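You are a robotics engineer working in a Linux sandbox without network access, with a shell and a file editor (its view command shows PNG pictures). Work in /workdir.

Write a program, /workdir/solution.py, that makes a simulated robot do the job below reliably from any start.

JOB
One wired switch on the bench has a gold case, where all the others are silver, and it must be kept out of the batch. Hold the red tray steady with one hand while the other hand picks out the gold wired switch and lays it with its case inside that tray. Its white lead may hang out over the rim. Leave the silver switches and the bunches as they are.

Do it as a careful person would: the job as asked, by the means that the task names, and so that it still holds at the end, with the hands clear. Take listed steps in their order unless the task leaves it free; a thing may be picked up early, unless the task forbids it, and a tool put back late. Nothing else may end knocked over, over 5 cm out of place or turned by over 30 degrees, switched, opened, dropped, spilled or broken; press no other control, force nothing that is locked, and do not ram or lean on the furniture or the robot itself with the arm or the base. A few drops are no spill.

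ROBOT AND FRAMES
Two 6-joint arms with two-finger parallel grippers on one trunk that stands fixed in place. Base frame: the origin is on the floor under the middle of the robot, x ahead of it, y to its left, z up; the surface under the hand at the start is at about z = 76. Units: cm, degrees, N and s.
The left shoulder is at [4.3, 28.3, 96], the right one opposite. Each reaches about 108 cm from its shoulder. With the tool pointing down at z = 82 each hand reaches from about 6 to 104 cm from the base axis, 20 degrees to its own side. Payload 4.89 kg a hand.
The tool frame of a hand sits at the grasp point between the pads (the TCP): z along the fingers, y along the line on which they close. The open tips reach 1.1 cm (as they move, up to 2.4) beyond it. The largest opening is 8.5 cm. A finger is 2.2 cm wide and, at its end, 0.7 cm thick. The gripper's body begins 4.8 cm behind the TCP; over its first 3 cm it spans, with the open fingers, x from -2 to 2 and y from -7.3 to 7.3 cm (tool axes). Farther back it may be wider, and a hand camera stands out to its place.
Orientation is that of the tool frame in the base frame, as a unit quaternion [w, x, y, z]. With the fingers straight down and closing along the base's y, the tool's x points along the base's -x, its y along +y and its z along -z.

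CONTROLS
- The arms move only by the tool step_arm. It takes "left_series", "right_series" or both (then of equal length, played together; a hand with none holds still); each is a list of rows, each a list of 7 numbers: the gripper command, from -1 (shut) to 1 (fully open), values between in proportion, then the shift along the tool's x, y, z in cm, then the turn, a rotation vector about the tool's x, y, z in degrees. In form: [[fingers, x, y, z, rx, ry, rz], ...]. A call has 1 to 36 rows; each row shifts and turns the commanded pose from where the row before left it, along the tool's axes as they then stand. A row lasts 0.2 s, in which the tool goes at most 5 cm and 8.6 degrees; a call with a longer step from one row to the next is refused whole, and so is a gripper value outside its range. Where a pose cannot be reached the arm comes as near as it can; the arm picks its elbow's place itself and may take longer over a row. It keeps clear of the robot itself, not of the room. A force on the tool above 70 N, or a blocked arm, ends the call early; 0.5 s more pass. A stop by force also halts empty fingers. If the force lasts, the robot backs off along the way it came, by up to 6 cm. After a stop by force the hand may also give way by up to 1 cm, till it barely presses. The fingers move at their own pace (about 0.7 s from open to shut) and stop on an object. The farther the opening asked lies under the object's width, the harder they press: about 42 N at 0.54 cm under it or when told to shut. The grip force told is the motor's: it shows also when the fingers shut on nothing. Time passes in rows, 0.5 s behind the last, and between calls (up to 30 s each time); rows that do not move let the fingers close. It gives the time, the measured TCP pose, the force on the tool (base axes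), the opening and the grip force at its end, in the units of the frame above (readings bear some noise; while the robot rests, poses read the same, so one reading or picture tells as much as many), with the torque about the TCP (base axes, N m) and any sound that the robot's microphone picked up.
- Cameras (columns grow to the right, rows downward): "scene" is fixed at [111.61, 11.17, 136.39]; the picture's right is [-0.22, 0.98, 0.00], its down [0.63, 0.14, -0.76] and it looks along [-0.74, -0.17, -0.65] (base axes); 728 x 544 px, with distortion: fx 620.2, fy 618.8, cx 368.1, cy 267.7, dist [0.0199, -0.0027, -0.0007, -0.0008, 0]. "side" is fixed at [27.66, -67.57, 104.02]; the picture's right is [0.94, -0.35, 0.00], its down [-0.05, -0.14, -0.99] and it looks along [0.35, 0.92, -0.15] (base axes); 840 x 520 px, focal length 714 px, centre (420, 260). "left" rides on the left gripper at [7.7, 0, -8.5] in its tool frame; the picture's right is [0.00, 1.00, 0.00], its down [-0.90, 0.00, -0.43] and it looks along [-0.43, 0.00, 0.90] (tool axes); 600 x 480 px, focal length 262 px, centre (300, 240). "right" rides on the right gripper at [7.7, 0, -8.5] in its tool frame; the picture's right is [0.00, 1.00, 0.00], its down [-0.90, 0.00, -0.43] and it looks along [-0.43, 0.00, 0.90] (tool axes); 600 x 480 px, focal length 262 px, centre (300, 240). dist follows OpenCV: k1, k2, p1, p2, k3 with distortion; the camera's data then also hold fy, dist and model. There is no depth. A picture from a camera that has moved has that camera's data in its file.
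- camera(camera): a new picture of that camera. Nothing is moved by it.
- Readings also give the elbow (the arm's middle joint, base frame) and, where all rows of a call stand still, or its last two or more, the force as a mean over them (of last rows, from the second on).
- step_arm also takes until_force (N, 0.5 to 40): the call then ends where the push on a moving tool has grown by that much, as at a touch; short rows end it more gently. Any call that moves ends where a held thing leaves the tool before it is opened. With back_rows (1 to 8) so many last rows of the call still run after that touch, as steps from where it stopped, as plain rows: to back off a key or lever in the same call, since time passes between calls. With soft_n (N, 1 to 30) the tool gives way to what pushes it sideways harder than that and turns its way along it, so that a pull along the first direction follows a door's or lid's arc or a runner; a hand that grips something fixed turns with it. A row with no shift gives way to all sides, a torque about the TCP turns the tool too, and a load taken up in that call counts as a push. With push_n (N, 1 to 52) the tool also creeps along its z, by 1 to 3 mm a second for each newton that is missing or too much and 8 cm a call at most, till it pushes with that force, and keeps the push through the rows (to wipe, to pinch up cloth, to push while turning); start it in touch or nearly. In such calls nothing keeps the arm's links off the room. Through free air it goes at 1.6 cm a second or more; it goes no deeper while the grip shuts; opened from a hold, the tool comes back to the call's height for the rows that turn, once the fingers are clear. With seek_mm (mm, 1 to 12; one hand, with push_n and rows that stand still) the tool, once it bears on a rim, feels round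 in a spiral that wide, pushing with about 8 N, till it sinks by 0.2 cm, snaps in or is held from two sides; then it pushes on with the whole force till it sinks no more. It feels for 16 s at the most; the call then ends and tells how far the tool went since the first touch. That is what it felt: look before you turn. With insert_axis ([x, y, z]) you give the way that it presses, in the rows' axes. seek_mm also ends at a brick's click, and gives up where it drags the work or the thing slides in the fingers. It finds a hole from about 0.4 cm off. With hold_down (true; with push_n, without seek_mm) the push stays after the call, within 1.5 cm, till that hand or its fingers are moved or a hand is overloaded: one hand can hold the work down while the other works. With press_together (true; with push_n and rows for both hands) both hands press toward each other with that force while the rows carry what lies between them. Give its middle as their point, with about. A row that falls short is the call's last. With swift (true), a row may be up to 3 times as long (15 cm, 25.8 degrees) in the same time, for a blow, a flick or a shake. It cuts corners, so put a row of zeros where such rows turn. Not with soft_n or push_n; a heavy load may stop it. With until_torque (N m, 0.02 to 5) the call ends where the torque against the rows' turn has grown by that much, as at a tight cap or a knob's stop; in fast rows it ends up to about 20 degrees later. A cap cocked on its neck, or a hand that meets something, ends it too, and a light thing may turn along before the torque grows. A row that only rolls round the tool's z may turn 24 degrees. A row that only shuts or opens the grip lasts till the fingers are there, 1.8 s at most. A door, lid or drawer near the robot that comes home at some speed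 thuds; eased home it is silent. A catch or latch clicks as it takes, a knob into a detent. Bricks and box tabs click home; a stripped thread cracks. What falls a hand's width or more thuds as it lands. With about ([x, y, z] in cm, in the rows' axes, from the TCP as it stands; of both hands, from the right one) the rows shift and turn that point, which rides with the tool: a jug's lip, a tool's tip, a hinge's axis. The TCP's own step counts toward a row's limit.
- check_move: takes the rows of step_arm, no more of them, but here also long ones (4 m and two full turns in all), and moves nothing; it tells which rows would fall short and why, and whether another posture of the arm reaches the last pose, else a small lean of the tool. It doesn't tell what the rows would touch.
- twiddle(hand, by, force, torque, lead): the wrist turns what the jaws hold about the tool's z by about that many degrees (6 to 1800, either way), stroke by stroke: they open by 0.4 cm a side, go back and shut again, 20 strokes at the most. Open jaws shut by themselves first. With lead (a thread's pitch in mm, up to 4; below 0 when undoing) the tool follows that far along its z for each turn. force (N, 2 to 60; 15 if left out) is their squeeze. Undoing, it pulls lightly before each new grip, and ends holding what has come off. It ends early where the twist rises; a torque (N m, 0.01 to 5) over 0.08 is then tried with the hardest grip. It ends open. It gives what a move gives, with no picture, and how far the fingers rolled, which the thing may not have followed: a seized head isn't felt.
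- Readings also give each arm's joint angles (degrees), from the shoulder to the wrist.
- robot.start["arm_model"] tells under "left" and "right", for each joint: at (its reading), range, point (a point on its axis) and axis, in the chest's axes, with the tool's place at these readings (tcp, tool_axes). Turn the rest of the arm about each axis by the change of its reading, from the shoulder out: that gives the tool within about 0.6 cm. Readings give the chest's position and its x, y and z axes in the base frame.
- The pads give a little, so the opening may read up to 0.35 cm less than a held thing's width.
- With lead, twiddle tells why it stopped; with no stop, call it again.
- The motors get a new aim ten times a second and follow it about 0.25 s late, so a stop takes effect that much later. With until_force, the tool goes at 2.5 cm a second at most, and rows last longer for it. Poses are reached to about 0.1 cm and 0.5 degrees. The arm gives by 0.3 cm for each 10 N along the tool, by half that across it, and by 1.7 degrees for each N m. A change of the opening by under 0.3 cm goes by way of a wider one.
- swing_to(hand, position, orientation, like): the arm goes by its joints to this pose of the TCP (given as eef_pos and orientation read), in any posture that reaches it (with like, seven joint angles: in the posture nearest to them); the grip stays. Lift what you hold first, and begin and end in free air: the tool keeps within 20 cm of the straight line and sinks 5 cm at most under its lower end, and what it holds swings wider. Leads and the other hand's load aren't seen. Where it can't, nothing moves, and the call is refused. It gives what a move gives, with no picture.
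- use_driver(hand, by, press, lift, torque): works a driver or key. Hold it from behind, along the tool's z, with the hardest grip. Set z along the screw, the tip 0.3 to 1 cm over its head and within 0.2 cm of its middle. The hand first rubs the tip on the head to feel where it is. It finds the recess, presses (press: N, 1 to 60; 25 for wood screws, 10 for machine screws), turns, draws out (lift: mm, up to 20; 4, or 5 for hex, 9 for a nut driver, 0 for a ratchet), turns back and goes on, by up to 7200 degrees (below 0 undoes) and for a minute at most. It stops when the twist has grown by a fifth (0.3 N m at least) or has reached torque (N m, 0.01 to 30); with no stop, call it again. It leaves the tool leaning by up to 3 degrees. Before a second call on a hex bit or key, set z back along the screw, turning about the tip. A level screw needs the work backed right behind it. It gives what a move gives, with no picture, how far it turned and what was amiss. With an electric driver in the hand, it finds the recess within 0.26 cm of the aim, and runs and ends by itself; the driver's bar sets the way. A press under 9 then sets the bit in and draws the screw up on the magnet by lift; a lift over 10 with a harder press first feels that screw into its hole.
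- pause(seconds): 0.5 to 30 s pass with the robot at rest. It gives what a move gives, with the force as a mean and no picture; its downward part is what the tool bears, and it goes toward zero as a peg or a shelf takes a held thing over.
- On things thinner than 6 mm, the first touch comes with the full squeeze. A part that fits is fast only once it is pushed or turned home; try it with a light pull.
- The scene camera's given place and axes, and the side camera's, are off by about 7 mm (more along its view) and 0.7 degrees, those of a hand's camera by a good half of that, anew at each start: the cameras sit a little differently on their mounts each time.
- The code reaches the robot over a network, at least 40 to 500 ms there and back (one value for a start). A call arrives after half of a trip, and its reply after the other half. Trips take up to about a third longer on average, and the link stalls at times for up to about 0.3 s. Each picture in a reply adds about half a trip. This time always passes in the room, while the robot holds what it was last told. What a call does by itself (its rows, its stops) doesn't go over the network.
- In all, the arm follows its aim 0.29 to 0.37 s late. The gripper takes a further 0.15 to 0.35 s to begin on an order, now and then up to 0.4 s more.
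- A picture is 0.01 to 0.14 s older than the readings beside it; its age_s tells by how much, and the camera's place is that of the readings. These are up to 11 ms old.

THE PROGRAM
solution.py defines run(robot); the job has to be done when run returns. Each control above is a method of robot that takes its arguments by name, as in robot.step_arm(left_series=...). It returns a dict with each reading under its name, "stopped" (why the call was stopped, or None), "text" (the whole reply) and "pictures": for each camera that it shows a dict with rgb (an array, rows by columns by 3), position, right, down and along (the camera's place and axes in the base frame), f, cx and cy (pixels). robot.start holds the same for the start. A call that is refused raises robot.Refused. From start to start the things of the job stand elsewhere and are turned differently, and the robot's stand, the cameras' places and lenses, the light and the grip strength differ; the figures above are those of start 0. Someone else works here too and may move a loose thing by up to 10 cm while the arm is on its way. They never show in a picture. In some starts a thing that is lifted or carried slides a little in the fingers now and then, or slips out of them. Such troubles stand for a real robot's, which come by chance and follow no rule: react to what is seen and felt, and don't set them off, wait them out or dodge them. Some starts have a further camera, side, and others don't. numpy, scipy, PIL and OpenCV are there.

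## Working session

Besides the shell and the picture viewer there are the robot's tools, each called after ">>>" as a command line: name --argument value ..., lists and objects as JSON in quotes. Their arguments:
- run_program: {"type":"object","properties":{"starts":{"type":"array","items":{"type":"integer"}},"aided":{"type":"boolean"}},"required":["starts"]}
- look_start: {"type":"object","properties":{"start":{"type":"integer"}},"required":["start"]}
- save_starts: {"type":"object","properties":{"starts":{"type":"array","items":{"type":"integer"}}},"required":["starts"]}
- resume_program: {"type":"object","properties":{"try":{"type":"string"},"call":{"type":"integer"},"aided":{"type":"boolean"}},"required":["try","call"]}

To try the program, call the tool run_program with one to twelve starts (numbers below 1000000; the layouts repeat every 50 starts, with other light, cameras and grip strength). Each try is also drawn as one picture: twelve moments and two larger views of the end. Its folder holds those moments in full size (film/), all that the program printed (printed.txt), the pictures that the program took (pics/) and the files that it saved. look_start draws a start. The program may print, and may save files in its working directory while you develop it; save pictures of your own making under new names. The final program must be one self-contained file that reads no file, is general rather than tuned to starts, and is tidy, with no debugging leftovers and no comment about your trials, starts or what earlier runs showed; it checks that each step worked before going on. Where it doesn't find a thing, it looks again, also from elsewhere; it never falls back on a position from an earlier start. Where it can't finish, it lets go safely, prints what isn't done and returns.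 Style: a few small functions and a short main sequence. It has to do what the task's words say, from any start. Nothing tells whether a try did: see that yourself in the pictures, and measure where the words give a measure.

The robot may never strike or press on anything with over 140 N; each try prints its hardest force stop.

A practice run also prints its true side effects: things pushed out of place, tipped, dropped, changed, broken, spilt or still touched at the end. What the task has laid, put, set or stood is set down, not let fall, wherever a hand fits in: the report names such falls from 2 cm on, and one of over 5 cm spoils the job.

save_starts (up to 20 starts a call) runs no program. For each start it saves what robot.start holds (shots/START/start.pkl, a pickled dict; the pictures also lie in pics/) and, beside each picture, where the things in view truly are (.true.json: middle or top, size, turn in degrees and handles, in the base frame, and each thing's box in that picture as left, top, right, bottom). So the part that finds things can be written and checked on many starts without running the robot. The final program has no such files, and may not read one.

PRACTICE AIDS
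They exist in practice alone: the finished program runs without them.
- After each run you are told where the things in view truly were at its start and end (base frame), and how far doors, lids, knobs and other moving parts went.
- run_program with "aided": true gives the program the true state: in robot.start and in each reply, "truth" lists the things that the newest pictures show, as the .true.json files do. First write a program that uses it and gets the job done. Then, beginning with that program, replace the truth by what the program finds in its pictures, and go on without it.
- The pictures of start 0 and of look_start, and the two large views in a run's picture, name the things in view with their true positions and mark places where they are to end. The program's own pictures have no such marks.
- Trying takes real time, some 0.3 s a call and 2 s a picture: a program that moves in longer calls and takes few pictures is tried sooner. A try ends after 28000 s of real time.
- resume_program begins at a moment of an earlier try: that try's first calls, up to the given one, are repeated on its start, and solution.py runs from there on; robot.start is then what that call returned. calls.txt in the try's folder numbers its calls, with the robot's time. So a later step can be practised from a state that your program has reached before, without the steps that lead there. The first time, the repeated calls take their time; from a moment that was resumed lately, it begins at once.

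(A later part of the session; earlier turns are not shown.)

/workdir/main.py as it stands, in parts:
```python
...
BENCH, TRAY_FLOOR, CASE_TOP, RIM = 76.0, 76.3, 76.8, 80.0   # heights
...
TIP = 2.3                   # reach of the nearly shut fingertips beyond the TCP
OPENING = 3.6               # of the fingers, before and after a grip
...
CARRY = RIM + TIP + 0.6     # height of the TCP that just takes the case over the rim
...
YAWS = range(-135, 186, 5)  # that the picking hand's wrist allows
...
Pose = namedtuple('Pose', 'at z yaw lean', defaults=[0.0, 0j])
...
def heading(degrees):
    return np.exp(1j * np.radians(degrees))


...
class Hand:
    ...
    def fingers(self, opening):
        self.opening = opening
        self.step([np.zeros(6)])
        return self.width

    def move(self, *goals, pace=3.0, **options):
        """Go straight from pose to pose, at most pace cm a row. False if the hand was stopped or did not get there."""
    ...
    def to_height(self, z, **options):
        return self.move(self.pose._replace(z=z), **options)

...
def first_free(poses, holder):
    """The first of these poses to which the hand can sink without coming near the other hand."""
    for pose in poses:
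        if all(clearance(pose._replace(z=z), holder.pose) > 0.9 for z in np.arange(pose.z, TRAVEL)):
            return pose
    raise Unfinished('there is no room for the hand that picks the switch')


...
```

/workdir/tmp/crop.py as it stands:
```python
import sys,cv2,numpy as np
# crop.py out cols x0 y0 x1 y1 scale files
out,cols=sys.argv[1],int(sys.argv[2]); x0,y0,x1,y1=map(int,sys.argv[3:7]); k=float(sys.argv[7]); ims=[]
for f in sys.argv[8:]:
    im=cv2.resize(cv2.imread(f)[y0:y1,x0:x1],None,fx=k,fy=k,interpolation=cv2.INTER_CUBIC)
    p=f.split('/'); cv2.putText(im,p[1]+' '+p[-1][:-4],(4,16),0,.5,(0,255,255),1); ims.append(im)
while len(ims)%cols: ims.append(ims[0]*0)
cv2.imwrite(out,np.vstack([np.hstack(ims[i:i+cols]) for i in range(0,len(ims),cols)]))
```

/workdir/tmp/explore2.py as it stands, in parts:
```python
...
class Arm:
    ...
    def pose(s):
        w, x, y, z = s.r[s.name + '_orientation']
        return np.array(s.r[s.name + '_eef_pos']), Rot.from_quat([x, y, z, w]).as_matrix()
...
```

View /workdir/tmp/a.png

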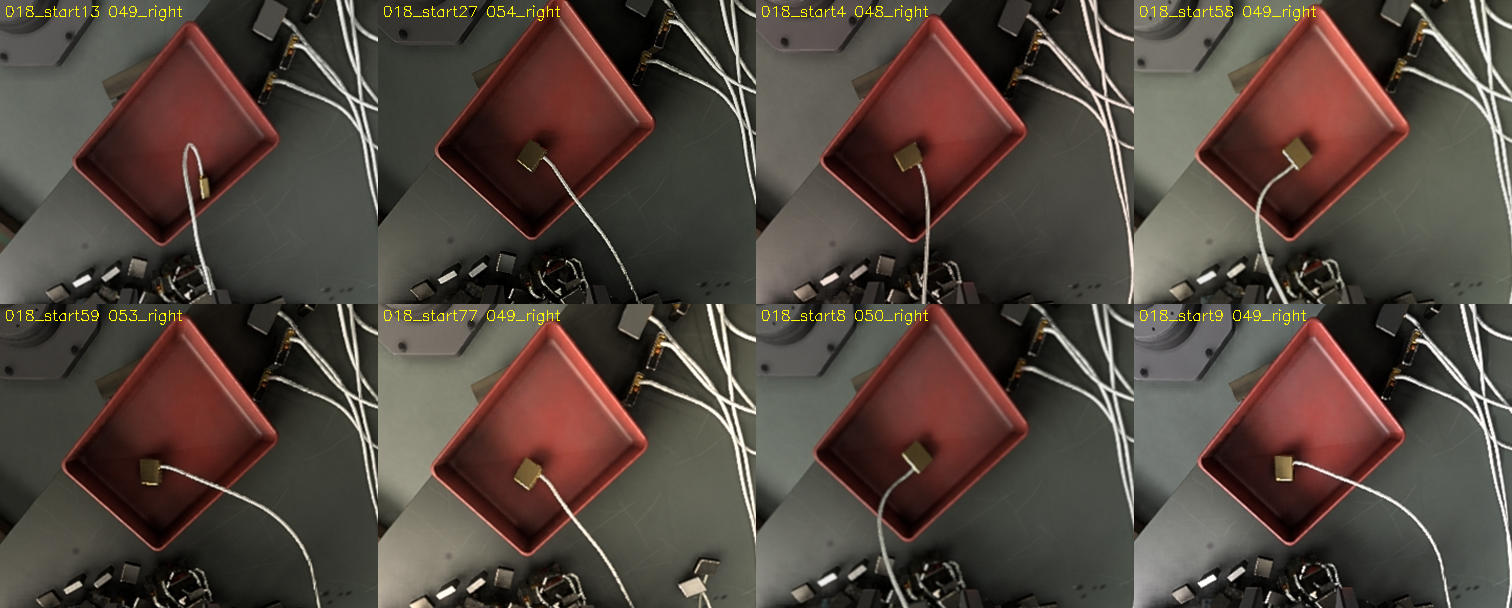

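```bash
cd /workdir && cat main.py
```

```text
"""The left hand holds the red tray while the right hand lays the gold wired switch in it.

Units are cm and degrees. Places on the bench are complex numbers, x + iy in the base frame.
"""
from collections import namedtuple

import cv2
import numpy as np
from scipy.spatial.transform import Rotation

BENCH, TRAY_FLOOR, CASE_TOP, RIM = 76.0, 76.3, 76.8, 80.0   # heights
TRAY_LENGTH, TRAY_WIDTH = 15.0, 12.0
TIP = 2.3                   # reach of the nearly shut fingertips beyond the TCP
OPENING = 3.6               # of the fingers, before and after a grip
TRAVEL = 97.0               # height of the TCP that clears everything on the bench
CARRY = RIM + TIP + 0.6     # height of the TCP that just takes the case over the rim
REACH = 87.5                # of an upright hand, from the axis of the arm's first joint
YAWS = range(-135, 186, 5)  # that the picking hand's wrist allows
PIXELS = 14                 # per cm, in a top view
# A hand as balls, [x, y, z, radius] in its tool frame: fingers, knuckles, body, wrist, camera.
HAND_SHAPE = np.array([[0, -1.5, 0.5, 1.8], [0, 1.5, 0.5, 1.8], [0, -4.4, -5.2, 2.3], [0, 4.4, -5.2, 2.3],
                       [0, 0, -4.5, 3.2], [0, 0, -9.5, 4.6], [-4.3, 0, -10.2, 3.0], [0, 0, -16, 4.8],
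                       [0, 0, -23, 6.5], [8.3, 0, -9.9, 2.2], [5.2, 0, -11.5, 1.5]])

# yaw 0 has the hand's camera toward the robot; lean is a vector, in degrees, toward which the wrist tips.
Pose = namedtuple('Pose', 'at z yaw lean', defaults=[0.0, 0j])
Patch = namedtuple('Patch', 'at yaw length width fill mottle')


class Unfinished(Exception):
    """A step of the job could not be done."""


def heading(degrees):
    return np.exp(1j * np.radians(degrees))


def wrap(degrees, period=360):
    return (degrees + period / 2) % period - period / 2


# ---------------------------------------------------------------- seeing

def top_view(picture, near, z, reach):
    """The picture as seen on the level plane at height z; columns run along x, rows along y."""
    steps = np.arange(2 * reach * PIXELS) / PIXELS - reach
    x, y = np.meshgrid(near.real + steps, near.imag + steps)
    rays = np.dstack([x, y, np.full_like(x, z)]) - picture['position']
    depth = np.maximum(rays @ picture['along'], 1e-3)
    columns = picture['cx'] - 0.5 + picture['f'] * (rays @ picture['right']) / depth
    rows = picture['cy'] - 0.5 + picture['f'] * (rays @ picture['down']) / depth
    return cv2.remap(picture['rgb'], columns.astype('f4'), rows.astype('f4'), cv2.INTER_LINEAR)


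def tints(rgb):
    """How red and how yellow each pixel is, whatever its brightness."""
    level = np.log(cv2.GaussianBlur(rgb.astype('f4'), (0, 0), 0.8) + 12)
    return level[..., 0] - level[..., 1], level[..., 1] - level[..., 2]


def morph(mask, operation, size):
    return cv2.morphologyEx(mask, operation, cv2.getStructuringElement(cv2.MORPH_ELLIPSE, (size, size)))


def patches(picture, is_colour, near, z, reach):
    """The rectangles round all patches of a colour on a level plane, bridging a white lead that crosses one."""
    red, yellow = tints(picture['rgb'])
    grey = (abs(red) < 0.15) & (abs(yellow) < 0.25)
    cast = np.median(red[grey]), np.median(yellow[grey])
    view = top_view(picture, near, z, reach)
    red, yellow = tints(view)
    coloured = morph(is_colour(red - cast[0], yellow - cast[1]).astype('u1'), cv2.MORPH_OPEN, 3)
    mask = coloured | morph(coloured, cv2.MORPH_CLOSE, 19) & (view.min(axis=2) > 110)
    mask = morph(morph(mask, cv2.MORPH_CLOSE, 7), cv2.MORPH_OPEN, 7)
    found = []
    for outline in cv2.findContours(mask, cv2.RETR_EXTERNAL, cv2.CHAIN_APPROX_SIMPLE)[0]:
        middle, (a, b), angle = cv2.minAreaRect(outline)
        core = cv2.fillPoly(np.zeros_like(mask), [cv2.boxPoints((middle, (0.6 * a, 0.6 * b), angle)).astype('i4')], 1)
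        dark, light = np.percentile(view[..., 1][core > 0], [20, 80]) + 12
        found.append(Patch(near + complex(*middle) / PIXELS - reach * (1 + 1j), angle + 90 * (b > a),
                           (max(a, b) + 1) / PIXELS, (min(a, b) + 1) / PIXELS,
                           cv2.contourArea(outline) / max(a * b, 1), light / dark - 1))
    return found


def see_tray(picture, near, reach=20):
    """The tray's rim, or None. Its yaw is that of its short side, pointing away from the robot."""
    reds = patches(picture, lambda red, yellow: (red > 0.4) & (yellow < 0.3), near, RIM, reach)
    trays = [p._replace(yaw=wrap(p.yaw - 90, 180)) for p in reds if 7 < p.width and p.length < 25]
    return max(trays, key=lambda p: p.length * p.width * p.fill, default=None)


def gold_patches(picture, near, reach):
    return patches(picture, lambda red, yellow: (yellow > 0.19) & (red > 0.03), near, CASE_TOP, reach)


def see_case(picture, near, reach=12):
    """The gold case, or None. The brass terminals of silver switches are smaller than its face, and mottled."""
    cases = [p for p in gold_patches(picture, near, reach) if p.length < 3.8 and p.width < 3.2
             and (p.length > 2.2 and p.width > 1.75 and p.fill > 0.75
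                  or p.length > 1.8 and p.width > 0.7 and p.fill > 0.78 and p.mottle < 0.3)]
    return max(cases, key=lambda p: p.length * p.width * p.fill / (1 + p.mottle), default=None)


def off_tray(at, tray):
    """The way from the nearest point of the tray to a place; 0 for a place within the rim."""
    local = (at - tray.at) / heading(tray.yaw)
    nearest = complex(np.clip(local.real, -TRAY_WIDTH / 2, TRAY_WIDTH / 2),
                      np.clip(local.imag, -TRAY_LENGTH / 2, TRAY_LENGTH / 2))
    return (local - nearest) * heading(tray.yaw)


# ---------------------------------------------------------------- moving

def frame(pose):
    """Position and orientation of the tool at a pose."""
    lean = Rotation.from_rotvec([-pose.lean.imag, pose.lean.real, 0], degrees=True)
    return (np.array([pose.at.real, pose.at.imag, pose.z]),
            lean * Rotation.from_euler('yz', [180, pose.yaw], degrees=True))


def poses_between(start, goal, pace):
    """Even steps from one pose to another, the last of them the goal."""
    way = Pose(*(b - a for a, b in zip(start, goal)))
    count = int(max(np.hypot(abs(way.at), way.z) / pace, (abs(way.yaw) + abs(way.lean)) / 8)) + 1
    return [Pose(*(a + d * i / count for a, d in zip(start, way))) for i in range(1, count + 1)]


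def clearance(pose, other):
    """The gap between two hands at these poses."""
    a, b = (position + turn.apply(HAND_SHAPE[:, :3]) for position, turn in (frame(pose), frame(other)))
    return (np.linalg.norm(a[:, None] - b, axis=2) - HAND_SHAPE[:, 3] - HAND_SHAPE[:, 3:]).min()


class Hand:
    def __init__(self, robot, side):
        self.robot, self.side, self.other = robot, side, None
        self.reading = robot.start
        self.opening = OPENING
        self.pose = self.measured(0.0)

    @property
    def width(self):
        return self.reading[self.side + '_grip_width']

    @property
    def holds_case(self):
        return self.opening == 0 and self.width > 0.5

    def measured(self, yaw_near):
        x, y, z = self.reading[self.side + '_eef_pos']
        turn = Rotation.from_quat(np.roll(self.reading[self.side + '_orientation'], -1))
        wrist = complex(*turn.apply([0, 0, -1])[:2])
        leaning = Pose(complex(x, y), z, 0.0, np.degrees(np.arcsin(abs(wrist))) * np.exp(1j * np.angle(wrist)))
        yaw = (turn.inv() * frame(leaning)[1]).as_rotvec(degrees=True)[2]
        return leaning._replace(yaw=yaw_near + wrap(yaw - yaw_near))

    def lean_to_reach(self, at):
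        """The lean toward the shoulder that brings a far place within reach."""
        way = complex(*self.robot.start['arm_model'][self.side]['point'][0][:2]) - at
        return way / abs(way) * np.clip(3 * (abs(way) - REACH), 0, 35)

    def picture(self, camera=None):
        camera = camera or self.side
        return self.robot.camera(camera=camera)['pictures'][camera]

    def step(self, rows, **options):
        rows = [[self.opening / 4.25 - 1, *map(float, row)] for row in rows]
        self.reading = self.robot.step_arm(**{self.side + '_series': rows}, **options)
        return not self.reading['stopped']

    def fingers(self, opening):
        self.opening = opening
        self.step([np.zeros(6)])
        return self.width

    def move(self, *goals, pace=3.0, **options):
        """Go straight from pose to pose, at most pace cm a row. False if the hand was stopped or did not get there."""
        path = [self.measured(self.pose.yaw)]
        for goal in goals:
            path += poses_between(path[-1], goal, pace)
        gaps = [clearance(pose, self.other.pose) for pose in path]
        if min(gaps) < min(gaps[0] - 0.1, 0.3) and 'until_force' not in options:
            return False
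        frames = [frame(pose) for pose in path]
        rows = [[*r0.inv().apply(p1 - p0), *(r0.inv() * r1).as_rotvec(degrees=True)]
                for (p0, r0), (p1, r1) in zip(frames, frames[1:])]
        for first in range(0, len(rows), 36):
            finished = self.step(rows[first:first + 36], **options)
            aim = path[min(first + 36, len(rows))]
            self.pose = self.measured((path[first].yaw + aim.yaw) / 2)
            if not finished or np.hypot(abs(self.pose.at - aim.at), self.pose.z - aim.z) > 0.8:
                return False
        self.pose = goals[-1]
        return True

    def hover(self, at, z, yaw=0.0):
        return self.move(Pose(at, z, yaw, self.lean_to_reach(at)))

    def to_height(self, z, **options):
        return self.move(self.pose._replace(z=z), **options)

    def touch_down(self):
        """Sink gently toward the bench until the hand meets something."""
        if self.pose.z < BENCH + TIP + 1.2 or self.to_height(BENCH + TIP + 1.2, pace=0.5, until_force=3):
            self.to_height(BENCH + TIP - 1, pace=0.25, until_force=3)


# ---------------------------------------------------------------- finding

def look_down(hand, see, at, z, yaw, ahead):
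    """Bring the TCP so far ahead of a thing and return the thing as the hand's camera sees it, or None."""
    for _ in range(4):
        thing = hand.hover(at + ahead * heading(yaw), z, yaw) and see(hand.picture(), at)
        if not thing or abs(thing.at - at) < 2:
            return thing or None
        at = thing.at


def measure(hand, see, at, z, yaws):
    """Locate a thing from two headings of the hand, which cancels the mounting error of its camera."""
    for ahead in 6, 0:
        views = {}
        for yaw in yaws:
            thing = look_down(hand, see, at, z, yaw, ahead)
            if not thing:
                continue
            for earlier_yaw, earlier in views.items():
                skew, turn = wrap(earlier.yaw - thing.yaw, 180), heading(yaw - earlier_yaw)
                if abs(thing.at - earlier.at) < 2 and abs(skew) < 15:
                    return thing._replace(at=(earlier.at * turn - thing.at) / (turn - 1), yaw=thing.yaw + skew / 2)
            at, views[yaw] = thing.at, thing


def sightings(hand, see, spots):
    """Rough places of a thing: from the fixed camera first, then from the hand's camera over each spot."""
    thing = see(hand.picture('scene'), spots[0], 35)
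    if thing:
        yield thing.at
    for spot in spots:
        thing = hand.hover(spot + 4, TRAVEL) and see(hand.picture(), spot, 30)
        if thing:
            yield thing.at


def find_case(picker, tray):
    """The gold case outside the tray, or None."""
    for at in sightings(picker, see_case, [tray.at + step for step in (10, 18, 10 + 12j, 10 - 12j, -2 - 8j)]):
        case = measure(picker, see_case, at, TRAVEL - 5, (-45, -135, 45))
        if case and off_tray(case.at, tray):
            return case


def lies_inside(picker, tray):
    """Whether the case is seen within the tray's rim from above."""
    for yaw, ahead in (-45, 6), (-135, 1), (0, 1):
        if picker.hover(tray.at + ahead * heading(yaw), TRAVEL, yaw):
            picture = picker.picture()
            rim = see_tray(picture, tray.at) or tray
            if any(p.length > 1.3 and not off_tray(p.at, rim) for p in gold_patches(picture, tray.at, 12)):
                return True
    return False


# ---------------------------------------------------------------- the steps of the job

def let_go(hand):
    """Set down the case if it is held, open the fingers and lift the hand away."""
    if hand.holds_case:
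        hand.touch_down()
    hand.fingers(OPENING)
    if hand.pose.z < TRAVEL:
        hand.to_height(max(hand.pose.z, RIM + 7), pace=1.5)
        hand.to_height(TRAVEL)


def withdraw(hand):
    let_go(hand)
    hand.hover(60 + (32j if hand.side == 'left' else -32j), TRAVEL + 5)


def pinch_tray(holder, tray):
    """Pinch the tray's near wall, leaning away to the left to leave room for the other hand."""
    ahead = heading(tray.yaw)
    grip = Pose(tray.at + (0.15 - TRAY_WIDTH / 2 + 3.7j) * ahead, RIM - 0.2, tray.yaw + 90, 50j * ahead)
    now = holder.move(grip._replace(z=RIM + 7)) and see_tray(holder.picture(), tray.at)
    return (now and abs(now.at - tray.at) < 1.6 and holder.move(grip, pace=0.5, until_force=4)
            and 0.12 < holder.fingers(0) < 0.5)


def hold_tray(holder):
    for _ in range(3):
        for at in sightings(holder, see_tray, [60, 60 + 20j, 60 - 10j, 72]):
            tray = measure(holder, see_tray, at, TRAVEL, (0, 90, -90))
            whole = tray and abs(tray.length - TRAY_LENGTH) < 1.5 and abs(tray.width - TRAY_WIDTH) < 1.5
            if whole and pinch_tray(holder, tray):
                return tray
            let_go(holder)
    raise Unfinished('the red tray was not found or could not be gripped')


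def first_free(poses, holder):
    """The first of these poses to which the hand can sink without coming near the other hand."""
    for pose in poses:
        if all(clearance(pose._replace(z=z), holder.pose) > 0.9 for z in np.arange(pose.z, TRAVEL)):
            return pose
    raise Unfinished('there is no room for the hand that picks the switch')


def grips(picker, case, tray):
    """Poses that take the case clear of the tray's wall, first those by its two ends, which leave the lead free."""
    away = off_tray(case.at, tray)
    gap, away = abs(away), away / abs(away)
    ends, sides = case.yaw, case.yaw + 90
    for axis in (ends, sides) if case.width > 1.6 else (sides, ends):
        local = away / heading(axis)
        overlap = abs(local.real) * (OPENING / 2 + 1.75) + abs(local.imag) * 1.3 - gap
        shift = np.clip(overlap, 0, 0.3)
        tilt = np.degrees(np.arctan2(max(overlap - shift, 0), (RIM - BENCH) * abs(local.imag)))
        lean = np.copysign(tilt, local.imag) * heading(axis + 90) + picker.lean_to_reach(case.at)
        if tilt < 25 and abs((lean / heading(axis)).real) < 8:
            yaw = wrap(axis - 45, 180) - 45     # the camera stands out low: first to the side away from the bunches
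            for yaw in [yaw, yaw + 180] if yaw + 180 <= YAWS[-1] else [yaw]:
                yield Pose(case.at + away * shift + TIP * lean * np.pi / 180, BENCH + TIP, yaw, lean)


def grip_case(picker, case, tray):
    """Grip the case, if it is still where it was, with the fingertips just off the bench."""
    grip = first_free(grips(picker, case, tray), picker.other)
    if not (picker.move(grip._replace(z=picker.pose.z)) and picker.to_height(CARRY, until_force=4)
            and any(p.length > 1.5 and abs(p.at - case.at) < 1.4 for p in gold_patches(picker.picture(), case.at, 6))):
        return False
    picker.touch_down()
    if picker.pose.z > grip.z + 0.8:
        return False
    picker.to_height(picker.pose.z + 0.1)
    picker.fingers(0)
    return picker.holds_case


def lay_case(picker, tray):
    """Take the case in over the far wall and down to the floor in one sweep, so that the lead drapes over the rim."""
    ahead = heading(tray.yaw)
    at, z = tray.at + (0.8 - 2.2j) * ahead, picker.pose.z + TRAY_FLOOR - BENCH
    least_turned = sorted(YAWS, key=lambda yaw: abs(yaw - picker.pose.yaw))
    place = first_free((Pose(at, z, yaw) for yaw in least_turned), picker.other)
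    above = place._replace(z=CARRY)
    if (picker.to_height(CARRY, pace=2) and picker.holds_case
            and picker.move(above._replace(at=at + 9 * ahead), above, place, pace=2)):
        picker.fingers(OPENING)


def put_case_in_tray(picker, tray):
    for _ in range(6):
        case = find_case(picker, tray)
        if not case:
            return
        gripped = grip_case(picker, case, tray)
        if gripped:
            lay_case(picker, tray)
        let_go(picker)
        if gripped and lies_inside(picker, tray):
            return


def run(robot):
    holder, picker = Hand(robot, 'left'), Hand(robot, 'right')
    holder.other, picker.other = picker, holder
    try:
        withdraw(picker)
        for _ in range(3):
            tray = hold_tray(holder)
            put_case_in_tray(picker, tray)
            withdraw(picker)
            withdraw(holder)
            done = lies_inside(picker, tray)
            withdraw(picker)
            if done:
                print('The gold switch lies with its case in the red tray.')
                return
        raise Unfinished('the gold switch is not seen to lie in the red tray')
    except (Unfinished, robot.Refused) as reason:
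        print('Not done:', reason)
        withdraw(picker)
        withdraw(holder)
```

```bash
cd /workdir && cat tmp/debug_tail.py; cat tmp/rep.sh; ls runs | tail -20; cat runs/018_start13/log.txt; cat runs/018_start13/calls.txt
```

```text
# ---- development logging
_LOG = open('log.txt', 'w')
_TRUTH = {}
def _log(*a): print(*a, file=_LOG, flush=True)
def _fmt(v):
    if isinstance(v, Patch): return f'P({v.at.real:.2f},{v.at.imag:.2f} yaw{v.yaw:.0f} {v.length:.2f}x{v.width:.2f} f{v.fill:.2f} m{v.mottle:.2f})'
    if isinstance(v, Pose): return f'({v.at.real:.2f},{v.at.imag:.2f},{v.z:.2f} yaw{v.yaw:.0f} lean{abs(v.lean):.0f})'
    return str(v)
def _trace(name):
    f = globals()[name]
    def g(*a, **k):
        r = f(*a, **k)
        extra = ''
        if name == 'measure' and r and _TRUTH.get('t'):
            c = [t for t in _TRUTH['t'] if 'centre' in t and t['name'] != 'switch lead']
            t = min(c, key=lambda t: abs(complex(*t['centre'][:2]) - r.at))
            e = r.at - complex(*t['centre'][:2])
            extra = f"ERR {t['name']} {e.real:.2f},{e.imag:.2f} yaw {wrap(r.yaw - t['yaw'], 90):.0f} tilt {t['tilt']}"
        _log(' ' if name.startswith('see') else '*', name, _fmt(r), extra)
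        return r
    globals()[name] = g
for _n in 'see_tray see_case measure lies_inside pinch_tray first_free grip_case lay_case'.split(): _trace(_n)
_move, _fingers, _picture = Hand.move, Hand.fingers, Hand.picture
def _m(s, *a, **k):
    before = s.reading; goal = a[-1]
    r = _move(s, *a, **k)
    m = s.measured(s.pose.yaw); e = m.at - goal.at
    _log(f"   {s.side[0]} t{s.reading['t']} {_fmt(goal)} {r} e({e.real:.2f},{e.imag:.2f},{m.z - goal.z:.2f},{m.yaw - goal.yaw:.1f}) w{s.width} F{np.linalg.norm(s.reading[s.side + '_force']):.0f} j{s.reading[s.side + '_joint angles'][6]:.0f}", 'NOT RUN' if before is s.reading else (s.reading['stopped'] or '')[:130].replace('the force on the tool changed by as much as was asked', 'touch').split(';')[0], *[l for l in s.reading['text'].split('\n') if 'sound' in l.lower() or 'hear' in l.lower()])
    return r
def _f(s, o):
    r = _fingers(s, o); _log('   fingers', s.side, o, '->', r, s.reading['stopped'] or ''); return r
def _p(s, camera=None):
    camera = camera or s.side
    r = s.robot.camera(camera=camera); _TRUTH['t'] = r.get('truth'); _TRUTH['n'] = _TRUTH.get('n', 0) + 1
    return r['pictures'][camera]
Hand.move, Hand.fingers, Hand.picture = _m, _f, _p
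#!/bin/bash
# summary of the newest batch: last hand picture of each try and the key log lines
cd /workdir; n=${1:-$(ls runs | tail -1 | cut -c1-3)}
python3 tmp/crop.py tmp/a.png 4 140 0 500 290 1.05 $(for d in runs/${n}_*; do ls $d/pics/*_right.png | sort -V | tail -1; done)
for d in runs/${n}_*; do echo "$d: $(grep -h '^\* \(pinch\|grip_case\|lies\|measure None\)' $d/log.txt | sed 's/^\* //; s/_tray//; s/_case//; s/_inside//' | tr -s ' \n' ' ')"; grep -h "False e(" $d/log.txt | grep -v "77.30 yaw" | cut -c1-220; done
013_start10
013_start11
013_start12
013_start19
013_start25
013_start27
013_start7
013_start8
014_start9
015_start9
016_start9
017_start9
018_start13
018_start27
018_start4
018_start58
018_start59
018_start77
018_start8
018_start9
   fingers right 3.6 -> 3.62 
   r t3.1 (60.00,-32.00,102.00 yaw0 lean0) True e(-0.06,0.00,0.04,0.0) w3.62 F1 j-4 
  see_tray P(60.71,3.32 yaw0 15.43x14.93 f0.89 m0.51) 
   l t6.8 (66.71,3.32,97.00 yaw0 lean0) True e(-0.10,-0.06,0.15,0.0) w3.61 F1 j22 
  see_tray P(61.10,4.12 yaw-0 15.06x11.97 f0.97 m0.37) 
   l t10.1 (61.10,10.12,97.00 yaw90 lean0) True e(0.13,-0.00,-0.20,0.0) w3.61 F0 j108 
  see_tray P(61.20,4.12 yaw0 15.07x11.86 f0.98 m0.35) 
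* measure P(61.15,4.18 yaw-0 15.07x11.86 f0.98 m0.35) ERR parts tray -0.15,0.18 yaw -0 tilt 0
   l t12.4 (55.31,7.90,87.00 yaw90 lean50) True e(-0.00,0.05,0.04,0.1) w3.61 F1 j94 
  see_tray P(61.15,3.82 yaw0 14.93x12.07 f0.70 m0.58) 
   l t16.3 (55.31,7.90,79.80 yaw90 lean50) True e(-0.11,0.04,-0.05,0.1) w3.61 F1 j93 
   fingers left 0 -> 0.3 
* pinch_tray True 
  see_case P(68.82,9.05 yaw23 3.01x2.38 f0.80 m0.04) 
   r t21.7 (73.06,4.81,92.00 yaw-45 lean0) True e(-0.06,0.24,-0.20,0.2) w3.62 F1 j70 
  see_case P(70.80,9.67 yaw17 2.57x2.28 f0.89 m0.04) 
   r t22.8 (75.04,5.43,92.00 yaw-45 lean0) True e(0.05,-0.20,0.08,-0.3) w3.62 F1 j70 
  see_case P(70.87,9.63 yaw18 2.58x2.26 f0.89 m0.04) 
   r t26.0 (66.63,5.39,92.00 yaw-135 lean0) True e(0.09,-0.04,0.01,0.3) w3.62 F0 j163 
  see_case P(70.11,9.10 yaw21 2.57x2.05 f0.87 m0.12) 
* measure P(70.22,9.75 yaw19 2.57x2.05 f0.87 m0.12) ERR wired switch 0.02,-0.05 yaw 1 tilt 0
* first_free (70.76,9.08,78.30 yaw-71 lean17) 
   r t29.1 (70.76,9.08,92.00 yaw-71 lean17) True e(-0.11,-0.00,-0.13,-0.1) w3.62 F1 j94 
   r t33.4 (70.76,9.08,82.90 yaw-71 lean17) True e(-0.17,0.13,-0.01,-0.2) w3.62 F1 j95 
   r t35.6 (70.76,9.08,79.50 yaw-71 lean17) True e(0.16,-0.16,0.17,-0.1) w3.62 F1 j94 
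   r t37.6 (70.76,9.08,77.30 yaw-71 lean17) False e(0.18,-0.08,1.24,-0.1) w3.62 F1 j94 stopped in row 7 (right hand): touch
   r t38.5 (70.94,9.00,78.64 yaw-71 lean18) True e(-0.01,-0.02,-0.01,0.0) w3.62 F1 j94 
   fingers right 0 -> 2.38 
* grip_case True 
* first_free (61.94,1.97,78.94 yaw-85 lean0) 
   r t41.1 (70.94,9.00,82.90 yaw-71 lean18) True e(-0.02,0.02,-0.03,-0.2) w2.38 F1 j94 
   r t43.9 (61.94,1.97,78.94 yaw-85 lean0) False e(0.62,0.11,4.00,-0.1) w0.03 F0 j112 stopped in row 12 (right hand): the held thing left the tool
* lay_case None 
   fingers right 3.6 -> 3.57 
   r t46.9 (62.56,2.08,87.00 yaw-85 lean1) True e(-0.18,0.13,0.07,0.1) w3.57 F1 j112 
   r t48.4 (62.56,2.08,97.00 yaw-85 lean1) True e(-0.07,-0.29,0.17,0.0) w3.57 F0 j112 
   r t50.3 (65.39,-0.07,97.00 yaw-45 lean0) True e(0.23,0.12,-0.25,-0.2) w3.57 F1 j70 
  see_tray P(61.81,3.92 yaw-1 14.90x11.85 f0.88 m0.43) 
* lies_inside True 
   fingers right 3.6 -> 3.57 
   r t54.3 (60.00,-32.00,102.00 yaw0 lean0) True e(0.06,0.00,0.17,-0.1) w3.57 F1 j-4 
   fingers left 3.6 -> 3.6 
   l t57.5 (55.31,7.90,87.00 yaw90 lean50) True e(0.11,0.15,0.01,0.2) w3.6 F1 j94 
   l t59.0 (55.31,7.90,97.00 yaw90 lean50) True e(-0.00,-0.14,-0.12,-0.5) w3.6 F0 j93 
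   l t63.3 (60.00,32.00,102.00 yaw0 lean0) True e(-0.21,-0.01,0.20,0.2) w3.6 F1 j-4 
   r t66.2 (65.39,-0.07,97.00 yaw-45 lean0) True e(-0.11,-0.05,-0.01,0.3) w3.57 F1 j69 
  see_tray P(61.87,3.95 yaw-1 14.99x11.96 f0.97 m0.45) 
* lies_inside True 
   fingers right 3.6 -> 3.57 
   r t70.2 (60.00,-32.00,102.00 yaw0 lean0) True e(0.10,0.06,-0.08,-0.1) w3.57 F0 j-3 
1 1.6 s step_arm
2 3.1 s step_arm
3 3.1 s camera
4 6.8 s step_arm
5 6.9 s camera
6 10.1 s step_arm
7 10.2 s camera
8 12.4 s step_arm
9 12.5 s camera
10 16.3 s step_arm
11 17.8 s step_arm
12 17.9 s camera
13 21.7 s step_arm
14 21.8 s camera
15 22.8 s step_arm
16 22.8 s camera
17 26.0 s step_arm
18 26.1 s camera
19 29.1 s step_arm
20 33.4 s step_arm
21 33.5 s camera
22 35.6 s step_arm
23 37.6 s step_arm
24 38.5 s step_arm
25 39.8 s step_arm
26 41.1 s step_arm
27 43.9 s step_arm
28 45.6 s step_arm
29 46.9 s step_arm
30 48.4 s step_arm
31 50.3 s step_arm
32 50.4 s camera
33 51.4 s step_arm
34 54.3 s step_arm
35 55.8 s step_arm
36 57.5 s step_arm
37 59.0 s step_arm
38 63.3 s step_arm
39 66.2 s step_arm
40 66.3 s camera
41 67.3 s step_arm
42 70.2 s step_arm
```

```bash
cd /workdir && ls runs/018_start13 runs/018_start13/film runs/018_start13/pics; cat runs/018_start13/printed.txt; cat tmp/sheet.py tmp/crop.py
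```

```text
runs/018_start13:
calls.txt
film
film.png
log.txt
pics
printed.txt
solution.py

runs/018_start13/film:
00_0s.png
01_3s.png
02_10s.png
03_18s.png
04_26s.png
05_33s.png
06_39s.png
07_44s.png
08_50s.png
09_63s.png
10_70s.png
11_70s.png

runs/018_start13/pics:
000_left.json
000_left.png
000_right.json
000_right.png
000_scene.json
000_scene.png
000_side.json
000_side.png
003_scene.json
003_scene.png
005_left.json
005_left.png
008_left.json
008_left.png
010_left.json
010_left.png
014_scene.json
014_scene.png
016_right.json
016_right.png
018_right.json
018_right.png
021_right.json
021_right.png
025_right.json
025_right.png
039_right.json
039_right.png
049_right.json
049_right.png
The gold switch lies with its case in the red tray.
import sys,glob,cv2,numpy as np
# sheet.py out cols width files...
out,cols,w=sys.argv[1],int(sys.argv[2]),int(sys.argv[3]); fs=sys.argv[4:]
h=int(w*.8); ims=[]
for f in fs:
    im=cv2.imread(f); k=min(w/im.shape[1],h/im.shape[0]); im=cv2.resize(im,None,fx=k,fy=k,interpolation=cv2.INTER_AREA if k<1 else cv2.INTER_CUBIC)
    c=np.zeros((h,w,3),np.uint8); c[:im.shape[0],:im.shape[1]]=im[:h,:w]
    p=f.split('/'); cv2.putText(c,(p[1] if len(p)>2 else '')+' '+p[-1][:-4],(4,16),0,.5,(0,255,255),1); ims.append(c)
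while len(ims)%cols: ims.append(np.zeros((h,w,3),np.uint8))
cv2.imwrite(out,np.vstack([np.hstack(ims[i:i+cols]) for i in range(0,len(ims),cols)]))
import sys,cv2,numpy as np
# crop.py out cols x0 y0 x1 y1 scale files
out,cols=sys.argv[1],int(sys.argv[2]); x0,y0,x1,y1=map(int,sys.argv[3:7]); k=float(sys.argv[7]); ims=[]
for f in sys.argv[8:]:
    im=cv2.resize(cv2.imread(f)[y0:y1,x0:x1],None,fx=k,fy=k,interpolation=cv2.INTER_CUBIC)
    p=f.split('/'); cv2.putText(im,p[1]+' '+p[-1][:-4],(4,16),0,.5,(0,255,255),1); ims.append(im)
while len(ims)%cols: ims.append(ims[0]*0)
cv2.imwrite(out,np.vstack([np.hstack(ims[i:i+cols]) for i in range(0,len(ims),cols)]))
```

View /workdir/runs/018_start13/film.png

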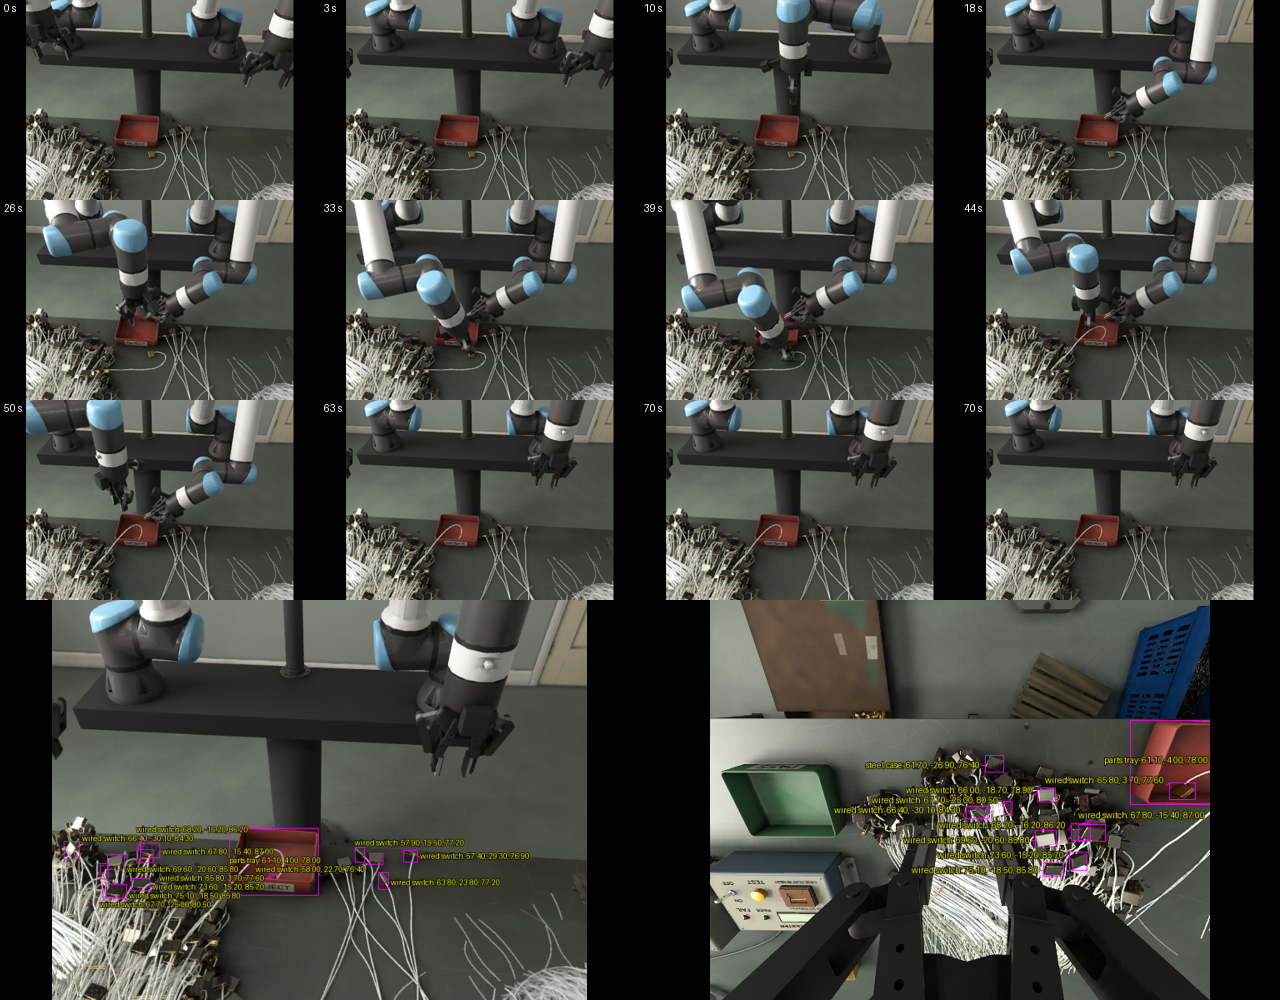

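View /workdir/runs/018_start13/film/07_44s.png

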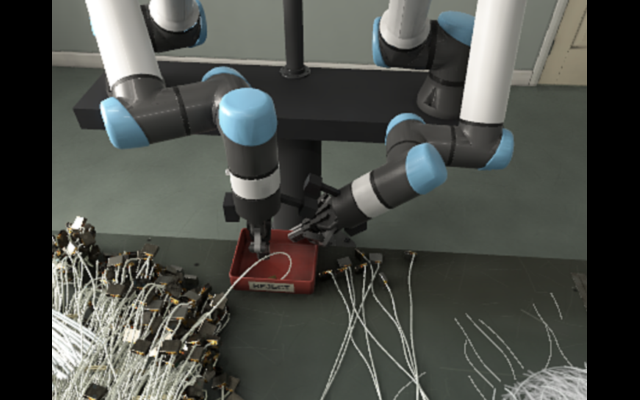

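```bash
cd /workdir && python3 - <<'E'
s=open('main.py').read()
s=s.replace("""CARRY = RIM + TIP + 0.6     # height of the TCP that just takes the case over the rim
""","""SKIM = RIM + TIP + 0.6      # height of the TCP that just takes the fingertips over the rim
""")
s=s.replace("picker.to_height(CARRY, until_force=4)","picker.to_height(SKIM, until_force=4)")
old=s[s.index("    ahead = heading(tray.yaw)\n    at, z = tray.at + (0.8"):s.index("        picker.fingers(OPENING)\n\n\ndef put_case")]
new='''    ahead = heading(tray.yaw)
    hang = picker.pose.z - BENCH + 0.02 * abs(picker.pose.lean)     # of the case's lowest edge under the upright TCP
    least_turned = sorted(YAWS, key=lambda yaw: abs(yaw - picker.pose.yaw))
    places = (Pose(tray.at + (0.8 - 2.2j) * ahead, TRAY_FLOOR + hang, yaw) for yaw in least_turned)
    place = first_free(places, picker.other)
    above = place._replace(z=RIM + hang + 0.6)
    if (picker.to_height(above.z, pace=2) and picker.holds_case
            and picker.move(above._replace(at=above.at + 9 * ahead), above, place, pace=2)):
'''
s=s.replace(old,new)
open('main.py','w').write(s)
E
grep -n "CARRY" main.py; sed -n '/^def lay_case/,/^def put_case/p' main.py; cat main.py tmp/debug_tail.py > solution.py; python3 -c "import solution"; rm -f log.txt
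```

```text
def lay_case(picker, tray):
    """Take the case in over the far wall and down to the floor in one sweep, so that the lead drapes over the rim."""
    ahead = heading(tray.yaw)
    hang = picker.pose.z - BENCH + 0.02 * abs(picker.pose.lean)     # of the case's lowest edge under the upright TCP
    least_turned = sorted(YAWS, key=lambda yaw: abs(yaw - picker.pose.yaw))
    places = (Pose(tray.at + (0.8 - 2.2j) * ahead, TRAY_FLOOR + hang, yaw) for yaw in least_turned)
    place = first_free(places, picker.other)
    above = place._replace(z=RIM + hang + 0.6)
    if (picker.to_height(above.z, pace=2) and picker.holds_case
            and picker.move(above._replace(at=above.at + 9 * ahead), above, place, pace=2)):
        picker.fingers(OPENING)


def put_case_in_tray(picker, tray):
```

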